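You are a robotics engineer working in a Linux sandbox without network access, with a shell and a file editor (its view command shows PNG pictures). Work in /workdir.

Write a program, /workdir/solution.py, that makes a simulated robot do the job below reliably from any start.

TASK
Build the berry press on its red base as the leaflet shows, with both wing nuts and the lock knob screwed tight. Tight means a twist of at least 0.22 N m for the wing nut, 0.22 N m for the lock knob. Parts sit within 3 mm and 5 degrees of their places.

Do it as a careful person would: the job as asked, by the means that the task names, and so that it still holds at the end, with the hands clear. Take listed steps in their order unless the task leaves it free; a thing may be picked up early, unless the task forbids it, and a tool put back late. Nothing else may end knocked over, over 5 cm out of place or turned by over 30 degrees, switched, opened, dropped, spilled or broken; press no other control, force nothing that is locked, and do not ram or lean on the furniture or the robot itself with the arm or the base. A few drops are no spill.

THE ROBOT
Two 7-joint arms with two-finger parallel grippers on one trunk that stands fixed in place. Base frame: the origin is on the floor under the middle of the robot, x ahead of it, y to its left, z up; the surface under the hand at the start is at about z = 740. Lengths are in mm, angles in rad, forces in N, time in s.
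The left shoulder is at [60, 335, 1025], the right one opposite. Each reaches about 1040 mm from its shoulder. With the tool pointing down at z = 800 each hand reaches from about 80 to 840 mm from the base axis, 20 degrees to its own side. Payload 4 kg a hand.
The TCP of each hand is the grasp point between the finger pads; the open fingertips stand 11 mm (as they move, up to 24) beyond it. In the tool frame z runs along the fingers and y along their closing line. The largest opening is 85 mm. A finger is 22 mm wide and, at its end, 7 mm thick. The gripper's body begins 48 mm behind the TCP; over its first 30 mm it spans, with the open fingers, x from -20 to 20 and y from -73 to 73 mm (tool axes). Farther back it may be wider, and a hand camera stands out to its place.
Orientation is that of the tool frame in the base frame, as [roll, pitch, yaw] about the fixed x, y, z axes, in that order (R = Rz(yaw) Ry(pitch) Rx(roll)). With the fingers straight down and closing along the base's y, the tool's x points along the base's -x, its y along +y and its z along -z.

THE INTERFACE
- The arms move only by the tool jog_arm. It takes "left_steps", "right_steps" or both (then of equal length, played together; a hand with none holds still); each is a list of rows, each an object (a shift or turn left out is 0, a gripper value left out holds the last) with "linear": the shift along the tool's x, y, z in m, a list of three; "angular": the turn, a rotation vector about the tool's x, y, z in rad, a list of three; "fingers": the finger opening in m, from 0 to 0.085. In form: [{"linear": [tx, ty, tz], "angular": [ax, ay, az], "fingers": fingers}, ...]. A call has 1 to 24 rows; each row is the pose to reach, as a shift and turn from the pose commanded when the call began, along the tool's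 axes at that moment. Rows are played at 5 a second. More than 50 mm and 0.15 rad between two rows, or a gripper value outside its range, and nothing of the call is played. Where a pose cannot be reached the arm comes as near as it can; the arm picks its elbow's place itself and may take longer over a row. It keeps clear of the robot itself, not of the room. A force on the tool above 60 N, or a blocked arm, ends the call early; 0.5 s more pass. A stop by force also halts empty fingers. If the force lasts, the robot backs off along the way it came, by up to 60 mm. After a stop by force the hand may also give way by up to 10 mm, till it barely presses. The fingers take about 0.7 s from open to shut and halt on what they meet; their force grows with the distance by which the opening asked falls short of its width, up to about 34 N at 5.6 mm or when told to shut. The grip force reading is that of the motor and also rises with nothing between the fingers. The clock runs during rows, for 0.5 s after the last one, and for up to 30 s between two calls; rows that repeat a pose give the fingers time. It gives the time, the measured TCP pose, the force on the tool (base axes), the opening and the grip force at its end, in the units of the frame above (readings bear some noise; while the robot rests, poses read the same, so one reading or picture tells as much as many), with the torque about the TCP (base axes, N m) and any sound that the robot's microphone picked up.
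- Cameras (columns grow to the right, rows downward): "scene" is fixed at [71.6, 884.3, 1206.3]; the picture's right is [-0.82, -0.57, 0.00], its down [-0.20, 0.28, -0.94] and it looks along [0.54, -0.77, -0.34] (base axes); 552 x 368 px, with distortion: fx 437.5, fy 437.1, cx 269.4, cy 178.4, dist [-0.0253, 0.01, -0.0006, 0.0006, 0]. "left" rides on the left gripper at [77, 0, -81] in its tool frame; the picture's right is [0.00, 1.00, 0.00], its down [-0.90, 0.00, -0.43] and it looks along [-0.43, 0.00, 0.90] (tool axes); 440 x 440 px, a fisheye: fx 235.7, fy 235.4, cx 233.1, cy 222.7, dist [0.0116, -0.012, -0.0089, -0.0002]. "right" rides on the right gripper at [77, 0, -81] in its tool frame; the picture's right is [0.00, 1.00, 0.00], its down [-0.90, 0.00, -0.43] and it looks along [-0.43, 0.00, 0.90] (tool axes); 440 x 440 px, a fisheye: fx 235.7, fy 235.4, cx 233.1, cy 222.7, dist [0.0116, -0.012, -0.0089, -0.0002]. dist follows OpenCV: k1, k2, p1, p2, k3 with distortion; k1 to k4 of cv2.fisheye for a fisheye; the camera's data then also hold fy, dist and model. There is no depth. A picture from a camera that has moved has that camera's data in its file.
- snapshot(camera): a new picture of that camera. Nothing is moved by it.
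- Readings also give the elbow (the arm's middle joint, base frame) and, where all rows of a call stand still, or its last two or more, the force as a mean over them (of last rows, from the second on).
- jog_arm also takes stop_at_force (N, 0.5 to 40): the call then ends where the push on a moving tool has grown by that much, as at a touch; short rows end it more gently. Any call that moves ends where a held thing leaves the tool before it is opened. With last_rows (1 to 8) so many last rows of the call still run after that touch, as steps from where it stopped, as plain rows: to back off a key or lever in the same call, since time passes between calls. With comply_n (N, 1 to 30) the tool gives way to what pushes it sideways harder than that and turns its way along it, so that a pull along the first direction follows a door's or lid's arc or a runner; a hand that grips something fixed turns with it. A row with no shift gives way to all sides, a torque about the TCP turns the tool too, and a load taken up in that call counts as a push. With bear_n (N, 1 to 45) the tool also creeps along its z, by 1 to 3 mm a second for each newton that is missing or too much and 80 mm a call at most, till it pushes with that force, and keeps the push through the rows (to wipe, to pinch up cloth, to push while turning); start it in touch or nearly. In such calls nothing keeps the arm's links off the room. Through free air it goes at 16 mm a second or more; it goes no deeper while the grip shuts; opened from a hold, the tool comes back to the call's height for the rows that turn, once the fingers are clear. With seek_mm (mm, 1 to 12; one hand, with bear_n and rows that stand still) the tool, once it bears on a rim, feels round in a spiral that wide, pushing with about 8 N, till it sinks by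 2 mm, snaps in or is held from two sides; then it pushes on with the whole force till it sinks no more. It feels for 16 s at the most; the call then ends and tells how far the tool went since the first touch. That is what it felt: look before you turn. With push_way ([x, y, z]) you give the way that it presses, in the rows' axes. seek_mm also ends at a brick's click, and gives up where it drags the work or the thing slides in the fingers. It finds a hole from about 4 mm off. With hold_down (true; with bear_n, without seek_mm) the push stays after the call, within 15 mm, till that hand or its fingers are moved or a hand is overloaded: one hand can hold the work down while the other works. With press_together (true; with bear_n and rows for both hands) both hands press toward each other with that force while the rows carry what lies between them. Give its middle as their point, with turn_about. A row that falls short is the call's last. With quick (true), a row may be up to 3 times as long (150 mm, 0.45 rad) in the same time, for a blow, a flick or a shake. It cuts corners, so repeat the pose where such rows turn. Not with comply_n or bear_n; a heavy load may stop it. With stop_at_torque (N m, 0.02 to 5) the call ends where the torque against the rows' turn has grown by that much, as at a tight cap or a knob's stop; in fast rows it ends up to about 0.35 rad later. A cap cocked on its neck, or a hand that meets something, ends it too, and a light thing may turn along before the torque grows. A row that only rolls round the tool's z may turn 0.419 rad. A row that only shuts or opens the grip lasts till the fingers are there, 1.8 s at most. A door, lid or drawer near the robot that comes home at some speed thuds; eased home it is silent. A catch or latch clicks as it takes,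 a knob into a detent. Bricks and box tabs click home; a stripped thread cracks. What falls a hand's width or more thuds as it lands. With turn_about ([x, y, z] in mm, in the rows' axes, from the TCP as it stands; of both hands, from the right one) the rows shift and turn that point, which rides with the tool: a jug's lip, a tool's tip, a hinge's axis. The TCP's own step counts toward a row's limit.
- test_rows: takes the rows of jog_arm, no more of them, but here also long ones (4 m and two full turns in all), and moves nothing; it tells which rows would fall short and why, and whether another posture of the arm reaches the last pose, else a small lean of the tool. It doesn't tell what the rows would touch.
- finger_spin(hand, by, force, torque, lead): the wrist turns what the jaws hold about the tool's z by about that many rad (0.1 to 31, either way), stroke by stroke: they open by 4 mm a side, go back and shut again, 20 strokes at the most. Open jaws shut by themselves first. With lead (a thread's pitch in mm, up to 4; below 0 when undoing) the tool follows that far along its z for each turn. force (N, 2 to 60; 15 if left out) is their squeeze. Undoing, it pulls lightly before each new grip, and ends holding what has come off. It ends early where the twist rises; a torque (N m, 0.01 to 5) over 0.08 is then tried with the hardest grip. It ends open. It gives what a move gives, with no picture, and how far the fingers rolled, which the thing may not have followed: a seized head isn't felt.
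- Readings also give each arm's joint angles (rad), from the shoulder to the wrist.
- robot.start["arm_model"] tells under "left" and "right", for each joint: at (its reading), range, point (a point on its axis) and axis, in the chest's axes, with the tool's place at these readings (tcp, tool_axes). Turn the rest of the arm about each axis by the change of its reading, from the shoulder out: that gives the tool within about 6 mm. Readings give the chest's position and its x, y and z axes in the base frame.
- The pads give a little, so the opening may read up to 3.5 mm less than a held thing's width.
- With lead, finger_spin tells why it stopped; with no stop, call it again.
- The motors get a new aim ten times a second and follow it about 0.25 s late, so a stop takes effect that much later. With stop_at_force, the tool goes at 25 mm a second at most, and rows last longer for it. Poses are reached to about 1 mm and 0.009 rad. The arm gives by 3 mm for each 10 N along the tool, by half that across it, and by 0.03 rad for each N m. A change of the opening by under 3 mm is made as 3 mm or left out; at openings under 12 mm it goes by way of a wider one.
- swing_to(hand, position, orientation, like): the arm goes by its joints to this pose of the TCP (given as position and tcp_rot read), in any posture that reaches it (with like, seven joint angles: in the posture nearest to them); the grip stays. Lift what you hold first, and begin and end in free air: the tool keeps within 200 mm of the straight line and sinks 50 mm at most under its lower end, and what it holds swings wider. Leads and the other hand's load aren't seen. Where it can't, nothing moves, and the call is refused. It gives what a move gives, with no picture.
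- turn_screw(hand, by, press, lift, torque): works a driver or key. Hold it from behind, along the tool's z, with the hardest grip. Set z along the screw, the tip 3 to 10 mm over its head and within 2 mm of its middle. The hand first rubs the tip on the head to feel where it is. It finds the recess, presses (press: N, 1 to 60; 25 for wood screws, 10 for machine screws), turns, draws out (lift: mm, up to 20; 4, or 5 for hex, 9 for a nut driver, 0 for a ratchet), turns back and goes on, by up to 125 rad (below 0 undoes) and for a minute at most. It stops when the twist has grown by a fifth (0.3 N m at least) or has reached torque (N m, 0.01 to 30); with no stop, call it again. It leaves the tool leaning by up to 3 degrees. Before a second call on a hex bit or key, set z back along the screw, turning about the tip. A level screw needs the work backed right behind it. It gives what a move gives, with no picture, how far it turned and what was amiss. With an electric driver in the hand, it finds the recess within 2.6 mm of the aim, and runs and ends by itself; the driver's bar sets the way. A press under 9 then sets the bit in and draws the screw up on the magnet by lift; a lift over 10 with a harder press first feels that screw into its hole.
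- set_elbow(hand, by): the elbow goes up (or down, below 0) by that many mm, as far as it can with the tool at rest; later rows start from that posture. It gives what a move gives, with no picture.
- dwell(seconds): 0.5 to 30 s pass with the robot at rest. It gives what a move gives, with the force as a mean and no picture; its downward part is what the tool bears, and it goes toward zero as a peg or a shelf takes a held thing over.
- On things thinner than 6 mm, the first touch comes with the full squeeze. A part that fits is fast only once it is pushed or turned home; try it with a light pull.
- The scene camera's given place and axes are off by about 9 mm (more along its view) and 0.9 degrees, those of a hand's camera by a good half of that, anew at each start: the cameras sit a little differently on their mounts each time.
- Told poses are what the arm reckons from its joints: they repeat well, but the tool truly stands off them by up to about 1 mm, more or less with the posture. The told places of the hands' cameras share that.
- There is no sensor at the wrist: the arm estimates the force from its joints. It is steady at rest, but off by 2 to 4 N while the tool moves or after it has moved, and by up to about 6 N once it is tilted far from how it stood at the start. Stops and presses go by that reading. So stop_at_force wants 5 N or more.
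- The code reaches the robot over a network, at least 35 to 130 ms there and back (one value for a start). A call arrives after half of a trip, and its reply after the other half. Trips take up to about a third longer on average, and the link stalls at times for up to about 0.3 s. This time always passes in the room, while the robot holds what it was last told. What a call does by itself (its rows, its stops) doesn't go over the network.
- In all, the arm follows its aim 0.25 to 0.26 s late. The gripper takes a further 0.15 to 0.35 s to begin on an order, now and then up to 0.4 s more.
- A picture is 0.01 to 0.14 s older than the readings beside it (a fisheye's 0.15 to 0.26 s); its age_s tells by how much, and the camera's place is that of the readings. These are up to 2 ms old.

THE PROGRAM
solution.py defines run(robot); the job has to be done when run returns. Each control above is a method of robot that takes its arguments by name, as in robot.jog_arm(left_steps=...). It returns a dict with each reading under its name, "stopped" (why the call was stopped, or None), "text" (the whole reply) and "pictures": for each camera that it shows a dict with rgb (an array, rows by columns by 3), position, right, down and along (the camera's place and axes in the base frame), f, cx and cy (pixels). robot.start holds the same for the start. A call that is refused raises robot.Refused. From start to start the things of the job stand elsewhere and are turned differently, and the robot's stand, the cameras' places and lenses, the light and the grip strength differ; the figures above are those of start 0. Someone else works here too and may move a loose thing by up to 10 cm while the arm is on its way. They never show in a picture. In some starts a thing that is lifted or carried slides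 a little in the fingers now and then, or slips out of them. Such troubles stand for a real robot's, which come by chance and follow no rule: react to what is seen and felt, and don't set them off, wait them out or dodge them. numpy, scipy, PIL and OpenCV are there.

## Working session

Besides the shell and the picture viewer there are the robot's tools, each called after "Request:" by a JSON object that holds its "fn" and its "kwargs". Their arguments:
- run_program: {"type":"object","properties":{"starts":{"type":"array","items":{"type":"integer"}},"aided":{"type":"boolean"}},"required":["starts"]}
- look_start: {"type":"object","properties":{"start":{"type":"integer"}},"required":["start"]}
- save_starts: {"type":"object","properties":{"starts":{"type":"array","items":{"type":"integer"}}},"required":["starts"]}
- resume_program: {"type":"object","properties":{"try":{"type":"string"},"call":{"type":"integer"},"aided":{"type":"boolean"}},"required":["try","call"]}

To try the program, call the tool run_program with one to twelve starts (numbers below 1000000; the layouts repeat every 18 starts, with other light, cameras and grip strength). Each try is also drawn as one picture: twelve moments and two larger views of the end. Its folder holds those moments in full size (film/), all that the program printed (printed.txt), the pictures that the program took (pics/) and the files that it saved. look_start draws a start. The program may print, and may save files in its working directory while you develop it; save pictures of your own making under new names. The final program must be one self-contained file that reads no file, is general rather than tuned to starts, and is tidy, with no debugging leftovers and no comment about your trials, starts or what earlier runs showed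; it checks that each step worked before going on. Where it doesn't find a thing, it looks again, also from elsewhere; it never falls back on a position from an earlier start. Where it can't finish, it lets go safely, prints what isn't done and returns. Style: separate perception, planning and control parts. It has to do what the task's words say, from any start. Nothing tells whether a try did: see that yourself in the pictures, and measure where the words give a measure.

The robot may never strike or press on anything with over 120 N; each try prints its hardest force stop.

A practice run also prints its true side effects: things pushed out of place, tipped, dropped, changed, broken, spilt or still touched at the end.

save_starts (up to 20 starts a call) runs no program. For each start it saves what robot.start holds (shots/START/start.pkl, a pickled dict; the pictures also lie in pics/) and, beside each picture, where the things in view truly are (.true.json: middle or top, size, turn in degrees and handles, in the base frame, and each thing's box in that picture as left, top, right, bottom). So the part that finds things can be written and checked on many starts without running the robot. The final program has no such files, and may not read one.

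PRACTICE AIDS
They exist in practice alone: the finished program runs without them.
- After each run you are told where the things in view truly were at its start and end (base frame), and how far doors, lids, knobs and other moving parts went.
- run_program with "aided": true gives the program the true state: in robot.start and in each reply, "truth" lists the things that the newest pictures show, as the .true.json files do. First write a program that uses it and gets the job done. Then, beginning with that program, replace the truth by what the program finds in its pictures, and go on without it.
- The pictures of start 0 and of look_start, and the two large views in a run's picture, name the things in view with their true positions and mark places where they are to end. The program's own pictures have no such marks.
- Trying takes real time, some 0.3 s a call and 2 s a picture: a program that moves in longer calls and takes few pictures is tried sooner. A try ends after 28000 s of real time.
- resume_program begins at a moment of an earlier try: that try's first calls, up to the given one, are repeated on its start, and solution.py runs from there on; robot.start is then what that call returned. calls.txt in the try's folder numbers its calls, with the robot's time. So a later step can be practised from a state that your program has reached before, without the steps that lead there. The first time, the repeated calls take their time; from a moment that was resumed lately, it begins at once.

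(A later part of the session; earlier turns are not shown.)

```bash
cd /workdir; sed -n 1,400p src/d_planning.py
```

```text
# ======================================================================================
# Planning: arm postures, grasps, free room, and routes
# ======================================================================================

SIDES = ('left', 'right')
UPPER_ARM, FOREARM, WRIST_TO_TCP, LONGEST_REACH = 420.8, 314.4, 309.5, 723.0
SWIVELS = np.array([0.0, 0.45, -0.45, 0.9, -0.9])
STEP, TURN, ROLL = 43.0, 0.128, 0.39
STAND_OFF, LIFT, HOVER = 75.0, 60.0, 14.0
TRAVEL_HEIGHTS = (0, 110, 190, 260, 320, 380)
HOPELESS = 9.0


def skew(v):
    return np.cross(np.eye(3), v)


def zyz_angles(R):
    """Both sets of angles that give R as turns about z, y and z."""
    first = np.stack([np.arctan2(R[..., 1, 2], R[..., 0, 2]), np.arccos(np.clip(R[..., 2, 2], -1, 1)),
                      np.arctan2(R[..., 2, 1], -R[..., 2, 0])], -1)
    return first, first * [1, -1, 1] + np.where(first > 0, -np.pi, np.pi) * [1, 0, 1]


class Chain:
    """An arm's kinematics."""

    def __init__(self, start, side):
        model = start['arm_model'][side]
        chest = pose(start['chest position'], np.array(start['chest axes'], float).T)
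        self.told, (self.low, self.high) = np.array(model['at']), np.array(model['range']).T
        self.points, self.axes = carry(chest, model['point']), unit(model['axis']) @ chest[:3, :3].T
        self.tool = chest @ aimed(model['tcp'], model['tool_axes'][2], np.array(model['tool_axes'][0]))
        tool, points, axes = (part[0] for part in self.forward(np.zeros((1, 7))))
        self.shoulder, self.upright_tool = points[1], tool[:3, :3]
        self.signs = np.sign([axis @ (Y if k % 2 else Z) for k, axis in enumerate(axes)])

    def forward(self, postures):
        """Tool poses, and points on the joints' axes with those axes."""
        turn = postures - self.told
        T = np.tile(np.eye(4), (len(postures), 1, 1))
        points, axes = np.zeros((2, len(postures), 7, 3))
        for k, (point, axis) in enumerate(zip(self.points, self.axes)):
            points[:, k], axes[:, k] = T[:, :3, :3] @ point + T[:, :3, 3], T[:, :3, :3] @ axis
            K, angle = skew(axis), turn[:, k, None, None]
            T[:, :3, :3] = T[:, :3, :3] @ (np.eye(3) + np.sin(angle) * K + (1 - np.cos(angle)) * (K @ K))
            T[:, :3, 3] = points[:, k] - T[:, :3, :3] @ point
        return T @ self.tool, points, axes

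    def stretch(self, tools):
        return norm(backed(tools, WRIST_TO_TCP)[..., :3, 3] - self.shoulder)

    def postures(self, tools):
        """For each tool pose, a posture per elbow swivel and wrist side, and its strain (inf: out of reach)."""
        line = (backed(tools, WRIST_TO_TCP)[:, :3, 3] - self.shoulder)[:, None]
        far, u = norm(line), unit(line)
        bend = np.arccos(np.clip((far ** 2 - UPPER_ARM ** 2 - FOREARM ** 2) / (2 * UPPER_ARM * FOREARM), -1, 1))
        lift = np.arctan2(FOREARM * np.sin(bend), UPPER_ARM + FOREARM * np.cos(bend))[..., None]
        up = unit(Z - u * u[..., 2:])
        out = up * np.cos(SWIVELS)[:, None] + np.cross(u, up) * np.sin(SWIVELS)[:, None]
        across = np.cross(out, u)

        def frame(angle):
            return np.stack([u * np.sin(angle) - out * np.cos(angle), across, u * np.cos(angle) + out * np.sin(angle)], -1)

        one, other = zyz_angles(frame(lift))
        shoulder = np.where(abs(one[..., 2:]) < abs(other[..., 2:]), one, other)
        arm = np.concatenate([shoulder, np.broadcast_to(bend[..., None], shoulder.shape[:2] + (1,))], -1)
        wrists = zyz_angles(frame(lift - bend[..., None]).swapaxes(-1, -2) @ (tools[:, None, :3, :3] @ self.upright_tool.T))
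        q = np.concatenate([np.concatenate([arm, wrist], -1) for wrist in wrists], 1) * self.signs
        room = np.minimum(q - self.low, self.high - q)
        strain = (ramp(room, 0.5, 0.1) ** 2).sum(-1) * 0.6 + ramp(far, 670, LONGEST_REACH) ** 2 + np.tile(SWIVELS, 2) ** 2
        return q, np.where((room.min(-1) > 0.1) & (far < LONGEST_REACH), strain + 0.15 * abs(q[..., 4]), np.inf)

    def slack(self, postures):
        """How far the joints stay from their limits."""
        return np.minimum(postures - self.low, self.high - postures).min()

    def elbows(self, postures):
        pan, lean = (postures * self.signs).T[:2]
        return self.shoulder + UPPER_ARM * np.column_stack([np.sin(lean) * np.cos(pan), np.sin(lean) * np.sin(pan), np.cos(lean)])

    def nearer(self, posture, tool, share=1.0):
        """The posture after one least step toward a tool pose, and how far off it was before."""
        T, points, axes = (part[0] for part in self.forward(posture[None]))
        error = np.r_[(tool - T)[:3, 3] / 1000, turn_between(T, tool)]
        J = np.hstack([np.cross(axes, T[:3, 3] - points) / 1000, axes]).T
        return posture + share * J.T @ np.linalg.solve(J @ J.T + 1e-5 * np.eye(6), error), norm(error)

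    def arc(self, vias, start, goal):
        """Postures and tool poses from start to goal when all joints turn evenly from via to via."""
        spent = np.r_[0, np.cumsum(abs(np.diff(vias, axis=0)).max(1) + 1e-6)]
        share = np.linspace(0, 1, int(spent[-1] / 0.06) + 3)
        postures = np.column_stack([np.interp(share * spent[-1], spent, joint) for joint in np.transpose(vias)])
        tools = self.forward(postures)[0]
        tools = shifted(tools, np.outer(1 - share, (start - tools[0])[:3, 3]) + np.outer(share, (goal - tools[-1])[:3, 3]))
        return postures, np.concatenate([[start], tools[1:-1], [goal]])

    def track(self, posture, tools):
        """The postures that the arm takes as it follows tool poses, or None where it would fall short."""
        path = [posture]
        for tool in self.forward(posture[None])[0] @ inverse(tools[0]) @ tools[1:]:
            for share in (0.5, 1, 1):
                posture, error = self.nearer(posture, tool, share)
            if error > 0.01 or self.slack(posture) < 0.04 or posture[3] < 0.25 or abs(posture - path[-1]).max() > 0.6:
                return None
            path.append(posture)

    def arm_balls(self, postures):
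        """Middles of balls that hold the upper arm and the forearm."""
        _, points, _ = self.forward(postures)
        shoulder, elbow, wrist = points[:, 1:2], points[:, 3:4], points[:, 5:6]
        share = np.linspace(0, 1, 6)[:, None]
        return np.concatenate([shoulder + (elbow - shoulder) * share[2:], elbow + (wrist - elbow) * share[1:]], 1)


ARM_RADIUS = 56.0


@functools.lru_cache(maxsize=None)
def gripper_balls(width):
    """Balls (middle, radius) that fill the hand, in the tool frame."""
    y, tip = width / 2, fingertip(width)
    groups = [(lattice([-11, -5.5, 0, 5.5, 11], [y, y + 7], [tip]), 0), (lattice([-11, 11], [y, y + 7], tip - np.arange(4, 25, 4)), 0),
              (lattice([-7.5, -2.5, 2.5, 7.5], [y + 3.5], tip - np.arange(3.5, 36, 6)), 3.5),
              (lattice([-3, 3], [y + 8.5], tip - np.arange(11, 42, 7)), 5)]
    for a, b, half in finger_links(width):
        groups.append(([[x, *spot] for x in (7 - half, half - 7) for spot in np.linspace(a, b, 4)], 8))
    groups += [(np.array(points) * [1, -1, 1], radius) for points, radius in groups]
    groups += [(lattice([0], [-9, 9], [-63]), 15), (lattice([0], [-20, 20], [-80]), 24),
               (lattice([0], [0], np.arange(-112, -250, -26)), 44), (lattice([0], [0], [-275, -310]), 52),
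               (lattice([-40], [0], [-95, -112]), 22), ([[82, 0, -97]], 24), ([[62, 0, -110], [45, 0, -120]], 15),
               (lattice([56], [-25, 0, 25], [-155]), 26)]
    return np.vstack([np.column_stack([points, np.full(len(points), radius)]) for points, radius in groups])


class Grasps:
    """Tool poses in a thing's frame, with the width that is held, the opening round it and a cost."""

    def __init__(self, poses, widths, openings, costs):
        self.poses, self.widths, self.openings, self.costs = map(np.array, (poses, widths, openings, costs))

    def drawn_back(self, by):
        return Grasps(backed(self.poses, by), self.widths, self.openings, self.costs + 0.6 * by)

    def only(self, rows):
        return Grasps(self.poses[rows], self.widths[rows], self.openings[rows], self.costs[rows])


def pinches(kind, spots, closing, ahead, width, tilts, depths, plays=(12,), wanted_area=120, cost=0.0):
    """Grasps that close along an axis on spots of a thing; tilts (degrees) turn the fingers about that axis,
    depths say how far the tips pass the spot, plays how much wider the fingers come."""
    tip = fingertip(width)
    pad = lattice(np.arange(-9.75, 10, 1.5), [width / 2 - 0.9], tip - np.arange(1.25, 30, 1.5))
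    rows = []
    for spot, tilt, depth in itertools.product(spots, np.radians(tilts), depths):
        z = Rotation.from_rotvec(closing * tilt).apply(ahead)
        for side in (1, -1):
            G = aimed(spot + z * (depth - tip), z, np.cross(side * closing, z))
            area = min((kind.shape.gap(carry(G, pad * [1, s, 1]), 0, 1) < 0).sum() * 2.25 for s in (1, -1))
            for play in plays if area > 0.4 * wanted_area else ():
                balls = gripper_balls(width + play)
                points = np.vstack([carry(backed(G, back), balls[:, :3]) for back in (0, 12)])
                if kind.shape.gap(points, np.tile(balls[:, 3], 2), 2).min() > 1.5:
                    rows.append((G, width, width + play, cost + 3 * ramp(area, wanted_area, 0) ** 2 * 2 + ramp(play, 14, 0)))
    return rows


def in_sight(points, width):
    """Which points, given in the tool frame, the hand's camera sees."""
    return (unit(points - CAMERA[:3, 3]) @ CAMERA[:3, 2] > 0.66) & ~gripper_shape(width).hides(points, CAMERA[:3, 3])


@functools.lru_cache(maxsize=None)
def grasps_of(kind):
    """The grasps on a kind of thing, leaving out those that its symmetry repeats."""
    def upright(rows, tilt_cost):
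        return [(G, width, opening, cost + tilt_cost * np.arccos(np.clip(-G[2, 2], -1, 1))) for G, width, opening, cost in rows]

    few, many = [0, -12, 12, -24, 24, -36, 36], [0, 12, 24, 36, 48, 60, 75, 90]
    if kind is STAVE:
        rows = (pinches(kind, [Z * 55], Y, -Z, 36, range(0, 40, 10), (6, 9, 14), (7, 14))
                + pinches(kind, [Z * 46], X, -Z, 12, range(0, 90, 10), (8, 14), (10,), 240)
                + pinches(kind, [Z * 0, Z * 25], X, -Z, 12, (60, 90), (8,), (10,), 240))
        for tilt in (20, 30, 38, 45, 52, 60, 70, 80, 90):
            corner = 11 * heading(np.radians(tilt))
            spots = [X * (corner[0] - 4.2) + Z * (corner[1] + lowest) for lowest in (46, 42, 37, 31, 24, 10, -11)]
            rows += pinches(kind, spots, Y, -Z, 36, [tilt], [0], (7, 14))
        foot = lattice([-6, 6], [-18, 18], [-50, -65, -80])
        rows = [(G, width, opening, cost + 1.5 * (1 - in_sight(carry(inverse(G), foot), width).mean())
                 + 2 * ramp(norm((G @ CAMERA)[:2, 3]), 70, 20)) for G, width, opening, cost in rows]
    elif kind is HOOP:
        rows = upright(pinches(kind, [X * 62.8 + Z * 21], X, -Z, 19, few, (6, 8), (12,), 12), 1)
    elif kind is SLEEVE:
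        rows = upright(pinches(kind, [X * 44.2 + Z * 121], X, -Z, 4.6, few + [-50, 50, -65, 65], (5, 8), (12,), 30), 1)
    elif kind is PLUNGER:
        rows = upright(pinches(kind, [Z * 116], X, -Z, 31, many, (6, 12), (8, 16), 90), 1)
    elif kind is CROSSBAR:
        rows = upright(pinches(kind, [Z * 78], X, -Z, 10, many[:5], (4, 6.5), (16,), 110)
                       + pinches(kind, [Z * 78], Y, -Z, 10, many[:5], (4, 6.5), (16,), 110, cost=0.6)
                       + pinches(kind, [Z * 53.5], X, -Z, 14, (90,), (5, 9), (18,), 100, cost=1.5)
                       + pinches(kind, [Z * 45], X, -Z, 26, (90,), (6, 9), (12,), 40, cost=0.8)
                       + pinches(kind, [Z * 46], X, -Z, 26, (80,), (6, 9), (12,), 40, cost=0.8), 1)
    elif kind is NUT:
        rows = upright(pinches(kind, [Z * 20.5], X, -Z, 43.6, (0, 12, 24, 156, 168, 180), (7, 10), (10,), 4), 1)
        for lean in (0, 8, -8, 16, -16, 25, -25, 35):
            spot = Y * (8.5 - 11 * abs(np.sin(np.radians(lean)))) + Z * (20.5 - 5 * np.sign(lean))
            level = pinches(kind, [spot], X, -Z, 43.6, [90 - lean], [0], (10,), 4, cost=abs(lean) / 5)
            rolls = () if lean else (NUT_ROLL, -NUT_ROLL)
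            rows += level + [(pose(turn=Z * roll) @ G, 42, 54, cost + 1) for G, _, _, cost in level for roll in rolls]
    elif kind is HANDLE:
        rolls = [Rotation.from_rotvec(X * roll).apply([Y, -Z]) for roll in (1.25, np.pi / 2, np.pi - 1.25)]
        rows = upright(pinches(kind, [Z * 9.25], Y, -Z, 23, many[:5], (2, 5, 7), (14,), 200)
                       + pinches(kind, [Z * 9.25], Z, -Y, 18.5, many[:3], (5, 8), (14,), 200), 1)
        rows += [row for y, z in rolls for row in pinches(kind, [X * 27 + Z * 9.25], y, z, 7.6, (0, 20), (7, 9), (10,), 40, cost=2)]
    else:
        rows = upright(pinches(kind, [Z * 19], X, -Z, 29, many + [110, 135, 160, 180], (4, 7), (14,), 50), 1)
        rows += pinches(kind, [Z * 15.5], X, -Z, 29, (118, 125, 132), (3, 5), (14,), 25, cost=3)
        rows = [(G, width, opening, cost + 2 * ramp(unit((G @ CAMERA)[:3, 3])[2], 0.8, 0.9)) for G, width, opening, cost in rows]
    return Grasps(*zip(*rows))


def turns_of(kind):
    """The turns of a thing in itself that leave it as good for a grasp or a seat."""
    return np.array([pose(turn=Z * k * np.pi / 12) @ twin for k in range(24 if kind.round else 1) for twin in kind.twins])


class Seat:
    """Where a part goes: `on` what, how high over that thing's origin, how far above this it first
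    meets the press (`entry`) and is clear of it all round, and where the hand may let go (the first is best)."""

    def __init__(self, on, height, entry, releases, clear=None):
        self.on, self.height, self.entry, self.releases = on, height, entry, releases
        self.clear = clear or entry + HOVER

    def places(self, seats, costs):
        """The poses in which to let go over these seats, their costs, and the rise from there to the hover."""
        places = np.concatenate([shifted(seats, Z * release) for release in self.releases])
        return places, np.concatenate([costs + k for k in range(len(self.releases))]), self.clear - self.releases[0]


SEATS = {STAVE: Seat(BASE, 97.5, 23, (13, 15.5), 128), HOOP: Seat(BASE, 136, 19, (7, 10)), SLEEVE: Seat(BASE, 40, 119, (5, 9)),
         PLUNGER: Seat(BASE, 40, 125, (1,)), CROSSBAR: Seat(BASE, BAR_HEIGHT, 28, (1,)), NUT: Seat(BASE, 213.75, 4.25, (0.5,)),
         HANDLE: Seat(CROSSBAR, 70, 29, (1,)), KNOB: Seat(CROSSBAR, 95.5, 3.5, (0.5,))}
PARTS = list(SEATS)


def seats_of(kind, carrier):
    if kind is STAVE:
        spots = [pose(turn=Z * k * np.pi / 4) @ pose(X * SLOT_RADIUS) for k in range(8)]
    elif kind is NUT:
        spots = [pose(X * x, Z * k * np.pi / 8) for x in (POST_X, -POST_X) for k in range(8)]
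    else:
        spots = [np.eye(4)]
    return shifted(carrier.pose @ np.array(spots), Z * SEATS[kind].height)


class Twist:
    """How a nut or knob is turned: how far it sinks, the height of its centre when it is down, the fingers' opening,
    how far their tips may pass that centre, the hand's possible rolls, and half a stroke.
    A fork turns about the tool's axis and is lifted between strokes; a grip turns about the thread's."""

    def __init__(self, sink, centre, opening, depths, rolls, window, fork):
        self.sink, self.centre, self.opening = sink, centre, opening
        self.depths, self.rolls, self.window, self.fork = depths, rolls, window, fork

    def turned(self, tool, centre, angle):
        return turned(tool, angle * (tool[:3, 2] if self.fork else -Z), centre)

    def rehearsal(self, tool, centre):
        """Poses that stand for all that the hand does."""
        there = [self.turned(tool, centre, angle) for angle in np.linspace(-self.window, self.window, 13)]
        back = [backed(T, 36 * self.fork) for T in there]
        return np.array(there[6:] + back[::-1] + there[:7] + [backed(tool, 45)])


TWISTS = {NUT: Twist(8.25, 15, 25, (7.5, 5, 2.5), np.arange(8) * np.pi / 4, 1.95, True),
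          KNOB: Twist(7, 23, 40, (13, 10), (0, np.pi), 0.9, False)}


def pushed(thing, contact, way, runs):
    """The poses of a thing that a fingertip pushes along the table, without slipping, by these runs."""
    T, poses = thing.pose, []
    spread = 0.7 * norm((carry(T, thing.kind.corners) - thing.middle)[:, :2]).max()
    for done, run in zip([0, *runs], runs):
        finger = contact + way * done
        lever = (finger - carry(T, thing.kind.middle)) * [1, 1, 0]
        spin = np.cross(lever, way) * (run - done) / (spread ** 2 + lever @ lever)
        T = shifted(turned(T, spin, finger), way * (run - done))
        poses.append(T)
    return np.array(poses)


class Ways:
    """A table of ways to have a hand at a thing; each column is an array."""

    def __init__(self, **columns):
        self.__dict__.update(columns)

    def __len__(self):
        return len(self.cost)

    def __bool__(self):
        return np.size(self.cost) > 0

    def __getitem__(self, rows):
        return Ways(**{name: column[rows] for name, column in self.__dict__.items()})

    def cheapest_first(self):
        return self[np.argsort(self.cost)[:np.isfinite(self.cost).sum()]]


class Room:
    """What is known of the room: the table, the things on it, the walls round it, and the arms."""

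    def __init__(self, table, arms):
        self.table, self.arms, self.things = table, arms, []
        self.floor, self.failures, self.shoved_from = TABLE_Z, [], []
        self.homes = {arm: self.parking(arm.chain) for arm in arms}

    def parking(self, chain):
        """A pose and posture in which an arm waits, as far out to its side as the walls allow."""
        for ahead, out in ((130, 210), (190, 150), (230, 70), (240, 0)):
            home = aimed(chain.shoulder + [ahead, out * np.sign(chain.shoulder[1]), 70], -Z, X)
            if self.hand_gap(home[None], 85, cap=60)[0] > 50:
                break
        return home, chain.postures(home[None])[0][0, 0]

    def without(self, *things):
        return [thing for thing in self.things if thing not in things]

    def gap(self, points, radii, skip=(), cap=8.0):
        """Free room round each of several sets of balls (the last two axes of `points` are one set).
        The table's height is known so well that the room over it counts double."""
        flat = points.reshape(-1, 3)
        radii = np.broadcast_to(radii, points.shape[:-1]).ravel()
        x, y, _ = carry(inverse(self.table.pose), flat).T
        beside = np.maximum(abs(x) - TABLE_HALF[0], abs(y) - TABLE_HALF[1])
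        walls = np.minimum(TABLE_HALF[0] - x, np.minimum(TABLE_HALF[1] + y, TABLE_HALF[1] + 200 - y))
        gaps = np.minimum(np.minimum(np.maximum(2 * (flat[:, 2] - self.floor) - radii, beside), walls) - radii, cap)
        for thing in self.without(*skip):
            gaps = np.minimum(gaps, thing.gap(flat, radii, cap))
        return gaps.reshape(points.shape[:-1]).min(-1)

    def hand_gap(self, tools, widths, skip=(), cap=8.0):
        gaps, widths = np.zeros(len(tools)), np.broadcast_to(widths, len(tools))
        for width in np.unique(widths):
            balls, rows = gripper_balls(width), np.nonzero(widths == width)[0]
            for part in np.array_split(rows, len(rows) // 400 + 1):
                gaps[part] = self.gap(carry(tools[part], balls[:, :3]), balls[:, 3], skip, cap)
        return gaps

    def arm_gap(self, arm, postures, tools, parked=False):
        """Free room round an arm's links, and between the arm with its hand and the rest of the robot,
        the other arm being where it is, or else parked."""
        other = self.arms[1 - self.arms.index(arm)]
        tool, posture = self.homes[other] if parked else (other.pose, other.posture)
        hand = np.array([[0, 0, -z] for z in (20, 90, 160, 230)] + [[60, 0, -115]])
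        mine = arm.chain.arm_balls(postures)
        theirs = np.vstack([other.chain.arm_balls(posture[None])[0], carry(tool, hand),
                            np.linspace(arm.chain.shoulder, other.chain.shoulder, 8)[1:] - Z * 150])
        apart = norm(np.concatenate([mine, carry(tools, hand)], 1)[:, :, None] - theirs).min((1, 2))
        return np.minimum(self.gap(mine, ARM_RADIUS, cap=60), apart - 2 * ARM_RADIUS - 15)

    def reachable(self, arm, tools, detours=()):
        """The easiest posture at each tool pose from which the arm can also go to its detours, and its strain."""
        postures, strains, choice = np.zeros((len(tools), 7)), np.full(len(tools), np.inf), np.zeros(len(tools), int)
        rows = np.nonzero(np.max([arm.chain.stretch(T) for T in (tools, *detours)], axis=0) < LONGEST_REACH)[0]
        if len(rows):
            q, strain = arm.chain.postures(tools[rows])
            for T in detours:
                there, more = arm.chain.postures(T[rows])
                strain = np.where(abs(there - q).max(-1) < 1.2, np.maximum(strain, more), np.inf)
            fine = np.nonzero(np.isfinite(strain))
            wall = carry(inverse(self.table.pose), arm.chain.elbows(q[fine]))[:, 1] + TABLE_HALF[1]
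            strain[fine] += np.where(wall > ARM_RADIUS + 25, ramp(wall, 170, 80), np.inf)
            best = strain.argmin(1)
            postures[rows], strains[rows] = q[np.arange(len(q)), best], strain.min(1)
            choice[rows] = best
        for T in (tools, *detours[:1]):
            rows = np.nonzero(np.isfinite(strains))[0]
            if len(rows):
                there = arm.chain.postures(T[rows])[0][np.arange(len(rows)), choice[rows]]
                gap = self.arm_gap(arm, there, T[rows], parked=True)
                strains[rows] += np.where(gap > 20, ramp(gap, 60, 20), np.inf)
        for failure in self.failures:
            strains += 3 * ramp(norm(tools[:, :3, 3] - failure[:3, 3]), 40, 15) * ramp(norm(norm((tools - failure)[:, :3, :3])), 0.7, 0.2)
        return postures, strains

    def ways(self, kind, places, costs, grasps, *demands, **more):
        """All free ways to hold a thing at some places, cheapest first."""
        turns = turns_of(kind)
        place, turn, grasp = np.indices((len(places), len(turns), len(grasps.poses))).reshape(3, -1)
        body = (places[:, None] @ turns)[place, turn]
        tool = body @ grasps.poses[grasp]
        low = carry(tool, [[0, 0, -112], [82, 0, -97]])[..., 2] - [44, 24]
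        cost = grasps.costs[grasp] / 2 + np.array(costs)[place] + np.arccos(np.clip(-tool[:, 2, 2], -1, 1)) ** 2
```

```bash
cd /workdir; sed -n 400,780p src/d_planning.py
```

```text
        cost = grasps.costs[grasp] / 2 + np.array(costs)[place] + np.arccos(np.clip(-tool[:, 2, 2], -1, 1)) ** 2
        ways = Ways(place=place, grasp=grasp, body=body, tool=tool, cost=cost,
                    width=grasps.widths[grasp], opening=grasps.openings[grasp])
        return self.free(ways[(tool[:, 2, 2] < 0.1) & (low.min(1) > TABLE_Z)], *demands, **more)

    def free(self, ways, rise, arms, skip=(), slide=np.zeros(3), margin=1.0):
        """Those ways that an arm reaches and in which the hand touches nothing, be it open and drawing back,
        or shut, sliding and rising; cheapest first."""
        found = []
        for arm in arms:
            posture, strain = self.reachable(arm, ways.tool, [backed(ways.tool, STAND_OFF), shifted(ways.tool, slide + rise * Z)])
            found.append(dict(ways.__dict__, arm=np.full(len(ways), arm), posture=posture,
                              cost=ways.cost + strain + 0.3 * arm.parked))
        ways = Ways(**{name: np.concatenate([part[name] for part in found]) for name in found[0]}).cheapest_first()
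        moves = [(0, Z * 0), (None, Z * 0), (25, Z * 0), (50, Z * 0), (STAND_OFF, Z * 0), (None, slide + Z * 18), (None, slide + Z * 40)]
        moves += [(None, slide * share) for share in (0.5, 1) if slide.any()]
        for back, shift in moves:
            if len(ways):
                tools = shifted(backed(ways.tool, back or 0), shift)
                gap = self.hand_gap(tools, ways.width if back is None else ways.opening, skip)
                ways.cost = ways.cost + np.where(gap > (2.5 if back else margin), 0.7 * ramp(gap, 6, 1) ** 2, np.inf)
                ways = ways.cheapest_first()
        return ways

    def way_out(self, thing):
        """The shortest level slide (often none) after which a thing can be lifted, or None. Nothing gets under the rest."""
        rests = [other for other in self.things if other.kind is REST]
        skin = carry(thing.pose, thing.kind.skin)
        sunk = min(self.gap(skin[None] + Z * 3, 0.0, [thing])[0], 0)
        slides = [heading(angle) * far for far in (20, 40, 65, 95, 130) for angle in np.arange(16) * np.pi / 8]
        for slide in [np.zeros(3)] + slides:
            shifts = np.vstack([np.linspace(0, 1, 7)[1:, None] * slide + Z * 3, slide + Z * np.array([[8], [14], [22], [32], [45], [60]])])
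            gaps = self.gap(skin + shifts[:, None], 0.0, [thing] if slide.any() else [thing, *rests])
            if gaps.min() > max(sunk, -2) - 1.5 and (not slide.any() or gaps[6:].min() > 3):
                return slide
        return None

    def spots(self, kind, near, drops=(0,)):
        """Free places on the table, or a little over it, where a thing can be let go for a new grasp; their costs,
        and the rise from there."""
        grid = carry(self.table.pose, lattice(np.arange(-300, 200, 25), np.arange(-500, 501, 25), [0]))
        free = np.min([thing.gap(grid + Z * z, 0.0, 250) for thing in self.things for z in (4, 45)], axis=0)
        edge = carry(inverse(self.table.pose), grid)[:, 0] + TABLE_HALF[0]
        extent = max(norm(kind.corners[:, :2]).max(), 0.7 * kind.radius)
        far = np.min([norm((grid - arm.chain.shoulder)[:, :2]) for arm in self.arms], axis=0)
        costs = 2 * ramp(free - extent, 100, 15) + 2 * ramp(far, 540, 740) + 2 * ramp(far, 420, 300) \
            + ramp(edge - extent, 70, 20) + norm(grid - near) / 500
        costs[(free < extent + 15) | (edge < extent + 20)] = np.inf
        places, prices = [], []
        for _ in range(7):
            spot, cost = grid[costs.argmin()], costs.min()
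            costs[norm(grid - spot) < 110] = np.inf
            for rest, drop in itertools.product(kind.rests, drops):
                for yaw in np.arange(1 if kind.round and abs(rest[2, 2]) > 0.99 else 12) * np.pi / 6:
                    places.append(pose(spot + Z * drop, Z * yaw) @ rest)
                    prices.append(cost + 2.5 * min(np.arccos(rest[2, 2]), 2) ** 2 + 1.2 * drop ** 0.5)
        return np.array(places), np.array(prices), LIFT

    def best_pick(self, thing, places, costs, rise):
        """The best way to take a thing so that it can be put at one of the places, or None."""
        kind, slide, best = thing.kind, self.way_out(thing), None
        for shallower in (0, 2, 4) if slide is not None else ():
            if best and best.cost < min(costs) + 3 + shallower:
                break
            grasps = grasps_of(kind).drawn_back(shallower)
            picks = self.ways(kind, thing.pose[None], [norm(slide) / 20], grasps, LIFT, self.arms, [thing], slide)
            order = list(dict.fromkeys(picks.grasp))
            for batch in (order[first:first + 16] for first in range(0, len(order), 16)):
                some = picks[np.isin(picks.grasp, batch)]
                if best and best.cost < some.cost[0] + min(costs) + 1:
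                    break
                arms = [arm for arm in self.arms if arm in some.arm]
                puts = self.ways(kind, places, costs, grasps.only(batch), rise, arms, [thing], margin=2.5)
                match = (some.grasp[:, None] == np.array(batch)[puts.grasp]) & (some.arm[:, None] == puts.arm)
                some.cost = some.cost + np.where(match, puts.cost, np.inf).min(1, initial=np.inf)
                some = some.cheapest_first()
                if some and (not best or some.cost[0] < best.cost):
                    best = some[0]
                    best.thing, best.moves = thing, np.array([pose(3 * Z), pose(slide + 3 * Z)])
        return best

    def covered(self, thing, poses):
        """The share of a thing that would meet something if it were lifted from each of some poses."""
        skin = carry(poses, thing.kind.skin[::len(thing.kind.skin) // 50 + 1])
        return (self.gap(skin[:, :, None] + lattice([0], [0], [10, 21, 32, 43, 54]), 0.0, [thing], 5) < 4.5).mean(1)

    def wriggle(self, thing, tool, width):
        """Small moves over the table that work a held thing free till it can be lifted; None if none are found."""
        skin, balls = carry(thing.pose, thing.kind.skin), gripper_balls(width)
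        points, radii = np.vstack([skin, carry(tool, balls[:, :3])]), np.r_[np.zeros(len(skin)), balls[:, 3]]
        least = min(self.gap(points[None] + 3 * Z, radii, [thing])[0] - 0.5, 1.5)
        steps = [step for step in itertools.product((-1, 0, 1), repeat=4) if 0 < norm(step) < 1.5]
        trails = {(0, 0, 0, 0): [pose(3 * Z)]}
        front = list(trails)
        for _ in range(25):
            cells = []
            for cell, step in itertools.product(front, steps):
                x, y, z, spin = there = tuple(np.add(cell, step))
                if there not in trails and 0 <= z <= 3:
                    trails[there] = trails[cell] + [shifted(turned(np.eye(4), 0.09 * spin * Z, tool[:3, 3]), [7 * x, 7 * y, 3 + 5 * z])]
                    cells.append(there)
            moves = np.reshape([trails[cell][-1] for cell in cells], (-1, 4, 4))
            gaps = self.gap(carry(moves, points), radii, [thing], 5)
            free = np.nonzero(gaps > least)[0]
            if not len(free):
                break
            covered = self.covered(thing, moves[free] @ thing.pose)
            order = np.argsort(covered + 0.1 * ramp(gaps[free], 5, 0))
            front = [cells[k] for k in free[order[:14]]]
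            lift = shifted(np.array([moves[free[order[0]]] @ tool] * 3), lattice([0], [0], [20, 40, LIFT]))
            if covered[order[0]] == 0 and self.hand_gap(lift, width, [thing]).min() > 1:
                return np.array(trails[front[0]])
        return None

    def best_pull(self, thing):
        """The best way to take a thing that lies under others and has no straight way out, or None."""
        if not self.covered(thing, thing.pose[None])[0]:
            return None
        picks = self.ways(thing.kind, thing.pose[None], [0], grasps_of(thing.kind).drawn_back(1), LIFT, self.arms, [thing])
        for _ in range(4):
            if not picks or picks.cost[0] > HOPELESS:
                break
            pick = picks[0]
            pick.thing, pick.moves = thing, self.wriggle(thing, pick.tool, pick.width)
            if pick.moves is not None and pick.arm.chain.track(pick.posture, pick.moves @ pick.tool) is not None:
                return pick
            picks = picks[norm(carry(picks.tool, [[0, 0, -100]])[:, 0] - carry(pick.tool, -100 * Z)) > 25]
        return None

    def grasp_costs(self, thing, poses, slide=np.zeros(3)):
        """What the easiest of a sample of grasps would cost with the thing at each of some poses; HOPELESS where none is free."""
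        grasps = grasps_of(thing.kind).drawn_back(1.5)
        sample = np.random.RandomState(0).permutation(len(grasps.poses))[:480 // len(turns_of(thing.kind))]
        skins = carry(poses, thing.kind.skin) + slide
        lifts = np.min([self.gap(skins + Z * up, 0.0, [thing]) for up in (12, 25, 45)], axis=0) > 0
        costs = np.full(len(poses), HOPELESS)
        if lifts.any():
            ways = self.ways(thing.kind, poses[lifts], np.zeros(len(poses)), grasps.only(sample), LIFT, self.arms, [thing], slide)
            np.minimum.at(costs, np.nonzero(lifts)[0][ways.place], ways.cost)
        return costs

    def hemmed_in(self, thing, base):
        """Whether a part that lies near the base could not be taken once the parts before it are in."""
        if norm((thing.middle - base.pose[:3, 3])[:2]) > 250:
            return False
        later = copy.copy(self)
        earlier = [kind for kind in (STAVE, HOOP, CROSSBAR) if kind is STAVE or PARTS.index(kind) < PARTS.index(thing.kind)]
        later.things = [other for other in self.things if other.kind not in PARTS]
        later.things += [Thing(kind, seat) for kind in earlier for seat in seats_of(kind, base)]
        slide = later.way_out(thing)
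        return slide is None or later.grasp_costs(thing, thing.pose[None], slide)[0] == HOPELESS

    def inset(self, points):
        """How far points lie within the table's edges."""
        return (TABLE_HALF - abs(carry(inverse(self.table.pose), points)[..., :2])).min(-1)

    def awkward(self, thing, T):
        """How badly a thing would lie at this pose: far off, hemmed in, covered, near the table's edge, or where it was pushed from."""
        skin, middle = carry(T, thing.kind.skin[::4]), carry(T, thing.kind.middle)
        far = min(norm((middle - arm.chain.shoulder)[:2]) for arm in self.arms)
        edge = self.inset(skin).min()
        hemmed = sum(ramp(other.gap(skin, 0.0, 90).mean(), 90, 0) * min(other.kind.high[2] / 100, 1) for other in self.without(thing))
        again = sum(ramp(norm(middle - spot), 40, 10) for spot in self.shoved_from)
        return 4 * ramp(far, 600, 900) + 3 * hemmed + 8 * self.covered(thing, T[None])[0] + 4 * ramp(edge, 70, 10) + 2 * again

    def shoves(self, thing):
        """Pushes along the table that meet nothing and keep off its edges: (price, contact, slide, fingers' opening, the thing's pose afterwards)."""
        skin, runs = carry(thing.pose, thing.kind.skin) - thing.middle, np.arange(10, 121, 10)
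        sunk = min(self.gap(skin[None] + thing.middle + 3 * Z, 0.0, [thing])[0], 0)
        inset = min(self.inset(skin + thing.middle).min() - 1, 25)
        for way in circle(1, 0, 16):
            side = np.cross(Z, way)
            broad = np.ptp(skin @ side)
            for offset in (0, 0.33 * broad, -0.33 * broad)[:3 if broad > 60 and not (thing.kind.round and abs(thing.pose[2, 2]) > 0.9) else 1]:
                rears = [(skin @ way)[abs(skin @ side - offset - shift) < 7].min(initial=0) for shift in (-7, 7)]
                contact = thing.middle * [1, 1, 0] + side * offset + way * min(rears)
                poses = pushed(thing, contact, way, runs)
                skins = carry(poses, thing.kind.skin)
                free = (self.gap(skins + 3 * Z, 0.0, [thing]) > sunk - 1.5) & (self.inset(skins).min(1) > inset)
                ends = np.arange(np.cumprod(free).sum())[:0:-2]
                if len(ends):
                    costs = ndimage.convolve1d(self.grasp_costs(thing, poses[ends]), [0.2, 0.6, 0.2])
                    prices = costs + [self.awkward(thing, T) for T in poses[ends]] + runs[ends] / 120 + np.ptp(rears) / 10
                    end = ends[prices.argmin()]
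                    opening = 0 if offset or broad < 35 else 14 if broad < 80 else 40
                    yield prices.min(), contact, way * runs[end], opening, poses[end]

    def best_shove(self, thing):
        """The best way to push a thing along the table with the fingertips to where it is easier to take, or None."""
        best = None
        for price, contact, slide, opening, end in sorted(self.shoves(thing), key=lambda shove: shove[0]):
            if best and best.cost < price + 1:
                break
            slide = slide + 8 * unit(slide)
            ways = self.free(self.behind(thing, contact, unit(slide), opening), LIFT, self.arms, [thing], slide)
            if ways and (not best or ways.cost[0] / 2 + price < best.cost):
                best = ways[0]
                best.cost, best.thing, best.moves, best.end = best.cost / 2 + price, thing, pose(slide)[None], end
        return best

    def behind(self, thing, contact, way, opening):
        """Ways to put the fingertips on the table just behind the spot at which a thing is to be pushed."""
        tools = np.array([aimed(Z * 0, out * np.sin(tilt) - Z * np.cos(tilt), out * flip) for out in circle(1, 0, 12)
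                          for tilt in (0.01, 0.35, 0.6, 0.85) for flip in (1, -1)])
        balls, rows = gripper_balls(opening), []
        tools = backed(tools, fingertip(opening))
        tools = shifted(tools, Z * (TABLE_Z + 2.5 - (carry(tools, balls[:, :3])[..., 2] - balls[:, 3]).min(1))[:, None])
        left = np.ones(len(tools), bool)
        for gap in (13, 19, 26, 34):
            there = shifted(tools, contact - way * gap)
            points = np.concatenate([carry(backed(there, back), balls[:, :3]) for back in (0, 15)], 1)
            clear = thing.gap(points.reshape(-1, 3), np.tile(balls[:, 3], 2 * len(tools)), 5).reshape(len(tools), -1).min(1) > 3
            rows += [(T, gap / 30 + abs(T[:3, 1] @ way) * (opening > 0) + 1 + T[2, 2]) for T in there[clear & left]]
            left &= ~clear
        return Ways(tool=np.reshape([T for T, _ in rows], (-1, 4, 4)), cost=np.array([cost for _, cost in rows]),
                    width=np.full(len(rows), opening), opening=np.full(len(rows), opening))

    def best_twist(self, thing, centre, twist):
        """The most upright way to have the fingers round a nut or knob in which the hand can go through its strokes.
        The tool's axis passes through the centre."""
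        rows = [(aimed(centre, out * np.sin(tilt) - Z * np.cos(tilt), out) @ pose(Z * (depth - fingertip(twist.opening)), Z * roll),
                 8 * tilt + (twist.depths[0] - depth) / 4)
                for out in circle(1, 0, 16) for tilt in np.radians(np.arange(0, 31, 3)) for roll in twist.rolls for depth in twist.depths]
        tools, costs = map(np.array, zip(*rows))
        widths = np.full(len(rows), twist.opening)
        ways = self.free(Ways(tool=tools, cost=costs, width=widths, opening=widths), 10, self.arms, [thing])
        ways.cost = ways.cost + 0.5 * ways.posture[:, 6] ** 2
        ways = ways.cheapest_first()
        for way in (ways[k] for k in range(len(ways))):
            path = twist.rehearsal(way.tool, centre)
            if way.arm.chain.stretch(path).max() < LONGEST_REACH - 5 and self.hand_gap(path, twist.opening, [thing]).min() > 2:
                postures = way.arm.chain.track(way.posture, path)
                if postures is not None and way.arm.chain.slack(postures) > 0.25:
                    return way
        return None

    def lack(self, arm, tools, height):
        """How far hand and load are short of a height over the table."""
        low = carry(tools, np.vstack([gripper_balls(85)[::7, :3], arm.load_points]))[..., 2].min(1)
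        return np.maximum(TABLE_Z + height - low, 0)

    def hoisted(self, arm, tools, height):
        """The poses raised to a height, and drawn in where that is out of reach."""
        tools = shifted(tools, Z * self.lack(arm, tools, height)[:, None])
        wrist = backed(tools, WRIST_TO_TCP)[:, :3, 3] - arm.chain.shoulder
        over = norm(wrist[:, :2]) - np.sqrt(np.maximum(LONGEST_REACH ** 2 - wrist[:, 2] ** 2, 0))
        return shifted(tools, -unit(wrist * [1, 1, 0]) * np.maximum(over, 0)[:, None])

    def vias(self, arm, posture, height, fold, tuck):
        """Postures from the arm's own to another; between them it is tucked in by a share, and raised to a height."""
        vias = np.linspace(arm.posture, posture, 4)
        vias[:, 1:4] += tuck * (self.homes[arm][1][1:4] - vias[:, 1:4])
        for _ in range(2):
            tools = arm.chain.forward(vias)[0]
            angle = self.lack(arm, tools, height) / norm((tools[:, :3, 3] - arm.chain.shoulder)[:, :2])
            vias = vias + np.outer(angle, [0, -1 - fold, 0, fold, 0, 0, 0])
        return np.vstack([arm.posture, np.clip(vias, arm.chain.low + 0.1, arm.chain.high - 0.1), posture])

    def risk(self, arm, path, width):
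        """A price, in rows, for how near hand and load come to anything on a path."""
        tools = stepped([arm.pose, *path], STEP / 2, TURN / 2)
        tools = np.concatenate([[arm.pose], tools])
        gaps, beyond = self.hand_gap(tools, width, cap=30), 0
        if arm.load:
            load = carry(tools, arm.load_points)
            gaps = np.minimum(gaps, self.gap(load, 0.0, cap=30))
            beyond = (abs(carry(inverse(self.table.pose), load.mean(1))[:, :2]) > TABLE_HALF - 30).any(1).sum()
        needed = [min(gaps[end], 4) - 1.5 + 6 * ramp(norm((tools - tools[end])[:, :3, 3]), 30, 130) for end in (0, -1)]
        if (gaps < np.minimum(*needed)).any():
            return np.inf
        return 6 * (ramp(gaps, 30, 0) ** 2).sum() + beyond

    def arm_is_free(self, arm, postures, tools):
        gaps = self.arm_gap(arm, postures, tools)
        return gaps.min() > min(gaps[0] - 8, 0)

    def follows(self, arm, posture, tools):
        """The postures of the arm along a path, or None where it would fall short or strike something."""
        postures = arm.chain.track(posture, np.array(tools))
        return postures if postures is not None and self.arm_is_free(arm, postures, np.array(tools)) else None

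    def route(self, arm, goal, posture, onward, width):
        """A free way to the goal from which the arm can follow the onward poses; None if there is none.
        It is a path to jog or, where that ends in a poor posture, stops (pose, posture) to swing through."""
        chain, onward = arm.chain, stepped([goal, *onward], STEP, TURN) if len(onward) else []
        options, strains = (part[0] for part in chain.postures(goal[None]))
        posture = options[(norm(options - posture) + np.where(np.isfinite(strains), 0, 1)).argmin()]
        for _ in range(4):
            posture = chain.nearer(posture, goal, 0.7)[0]
        arc = chain.arc([arm.posture, posture], arm.pose, goal)[1]
        lines = [[arm.pose, *self.hoisted(arm, arc, height), goal] for height in TRAVEL_HEIGHTS]
        path, drift = self.best_jog(arm, lines + [[arm.pose, goal]] * int(norm(turn_between(arm.pose, goal)) < 1), posture, onward, width)
        if drift < 170:
            return path, []
        swings = [self.vias(arm, posture, height, fold, 0) for height in TRAVEL_HEIGHTS for fold in (0, 0.7)]
        swings += [self.vias(arm, posture, height, 0.7, tuck) for height in TRAVEL_HEIGHTS[3::2] for tuck in (0.5, 1)]
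        other, drift = self.best_jog(arm, [chain.arc(vias, arm.pose, goal)[1] for vias in swings], posture, onward, width)
        if drift < 170:
            return other, []
        jog = next(((path, []) for path in (path, other) if path is not None), None)
        if self.follows(arm, posture, [goal, *onward]) is not None:
            for batch in itertools.chain([swings], () if jog else self.detours(arm, posture)):
                prices = [self.swing_price(arm, vias, goal, width) for vias in batch]
                if np.isfinite(min(prices)):
                    vias = batch[np.argmin(prices)]
                    vias = vias[1:-1][(norm(np.diff(vias, axis=0)) > 0.05)[:-1]]
                    return [], [*zip(chain.forward(vias)[0], vias), (goal, posture)]
        return jog

    def swing_price(self, arm, vias, goal, width):
        postures, tools = arm.chain.arc(vias, arm.pose, goal)
        return len(tools) + self.risk(arm, tools, width) if self.arm_is_free(arm, postures, tools) else np.inf

    def detours(self, arm, posture):
        """Batches of ever wider ways round to a posture, each through two random postures that are well in the open."""
        chain, random = arm.chain, np.random.RandomState(len(self.failures))
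        for spread in (0.25, 0.4, 0.55, 0.7, 0.9):
            stops = []
            for shares in ((0, 0.4), (0.6, 1)):
                tries = arm.posture + random.uniform(*shares, (300, 1)) * (posture - arm.posture) + spread * random.randn(300, 7)
                tries = np.clip(tries, chain.low + 0.25, chain.high - 0.15)
                tools = chain.forward(tries)[0]
                room = np.minimum(self.arm_gap(arm, tries, tools), self.hand_gap(tools, 85, cap=60)) - self.lack(arm, tools, 150) / 3
                stops.append(tries[np.argsort(-room, kind='stable')[:50]])
            yield [np.array([arm.posture, *pair, posture]) for pair in zip(*stops)]

    def way_to_the_open(self, arm, width):
        """A path to jog toward the free air before the arm's shoulder, from where routes are easier; None if there is none."""
        down = turned(arm.pose, unit(np.cross(arm.pose[:3, 2], -Z)) * np.arccos(np.clip(-arm.pose[2, 2], -1, 1)), arm.pose[:3, 3])
        for share, righted in ((1, 1), (1, 0.5), (1, 0), (0.5, 0.5), (0.5, 0), (0.25, 0)):
            goal = shifted(blend(arm.pose, down, righted), share * (arm.chain.shoulder + [380, 0, 90] - arm.pose[:3, 3]))
            lines = [[arm.pose, shifted(arm.pose, Z * up), goal] for up in (0, 80, 160)]
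            path = self.best_jog(arm, lines, arm.posture, [], width)[0]
            if path is not None:
                return path
        return None

    def best_jog(self, arm, lines, posture, onward, width):
        """The cheapest of the lines that the arm can follow, and how far its elbow ends from where the posture has it."""
        paths = [stepped(line, STEP, TURN) for line in lines]
        prices = [len(path) + self.risk(arm, path, width) for path in paths]
        for k in np.argsort(prices)[:min(np.isfinite(prices).sum(), 3)]:
            postures = self.follows(arm, arm.posture, [arm.pose, *paths[k], *onward])
            if postures is not None:
                there, wanted = arm.chain.elbows(np.array([postures[len(paths[k])], posture]))
                cramped = arm.chain.slack(postures[len(paths[k]):]) < min(arm.chain.slack(posture) - 0.1, 0.15)
                return paths[k], norm(there - wanted) * (len(paths[k]) > 5) + 200 * cramped
        return None, np.inf

    def vantage(self, arms, eyes, aims, costs, width=85):
        """The best way to bring a hand's camera to one of the eyes, looking along its aim; or None."""
        rolls = [heading(k * np.pi / 4 + 0.01) for k in range(8)]
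        tools = np.array([aimed(eye, aim, roll) for eye, aim in zip(eyes, aims) for roll in rolls]) @ inverse(CAMERA)
        best = None
        for arm in arms:
            posture, strain = self.reachable(arm, tools)
            effort = 0.25 * abs(posture - arm.posture)[:, 4:].max(1) + arm.parked
            ways = Ways(tool=tools, posture=posture, eye=np.repeat(eyes, len(rolls), 0), arm=np.full(len(tools), arm),
                        cost=np.repeat(costs, len(rolls)) + strain + effort).cheapest_first()[:60]
            if len(ways):
                ways = ways[self.hand_gap(ways.tool, width, cap=20) > 15]
            if len(ways) and (best is None or ways.cost[0] < best.cost):
                best = ways[0]
        return best

    def overhead(self, arms, eye):
        """A way to look down from the eye, or a little outward if that is out of reach."""
        out = unit((eye - min((arm.chain.shoulder for arm in arms), key=lambda shoulder: norm(shoulder - eye))) * [1, 1, 0])
        slants = np.array([-0.1, 0.05, 0.2, 0.35, 0.5])
        return self.vantage(arms, [eye] * len(slants), out * slants[:, None] - Z, 4 * abs(slants))

    def viewpoint(self, arms, target, distance, used, skip=(), width=85):
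        """A way to look at a target from a side that differs from the eyes used so far."""
        sides = np.vstack([circle(np.sin(slant), np.cos(slant), 8, slant) for slant in (0.25, 0.6, 0.95)])
        eyes = target + distance * sides
        spots = target + circle(12, 3, 6)
        hidden = [np.mean([thing.hides(spots, eye) for thing in self.without(*skip)], axis=1).max() for eye in eyes]
        known = sum(6 * ramp(norm(sides - unit(eye - target)), 0.8, 0.3) for eye in used)
        return self.vantage(arms, eyes, -sides, 8 * np.array(hidden) + known, width)
```

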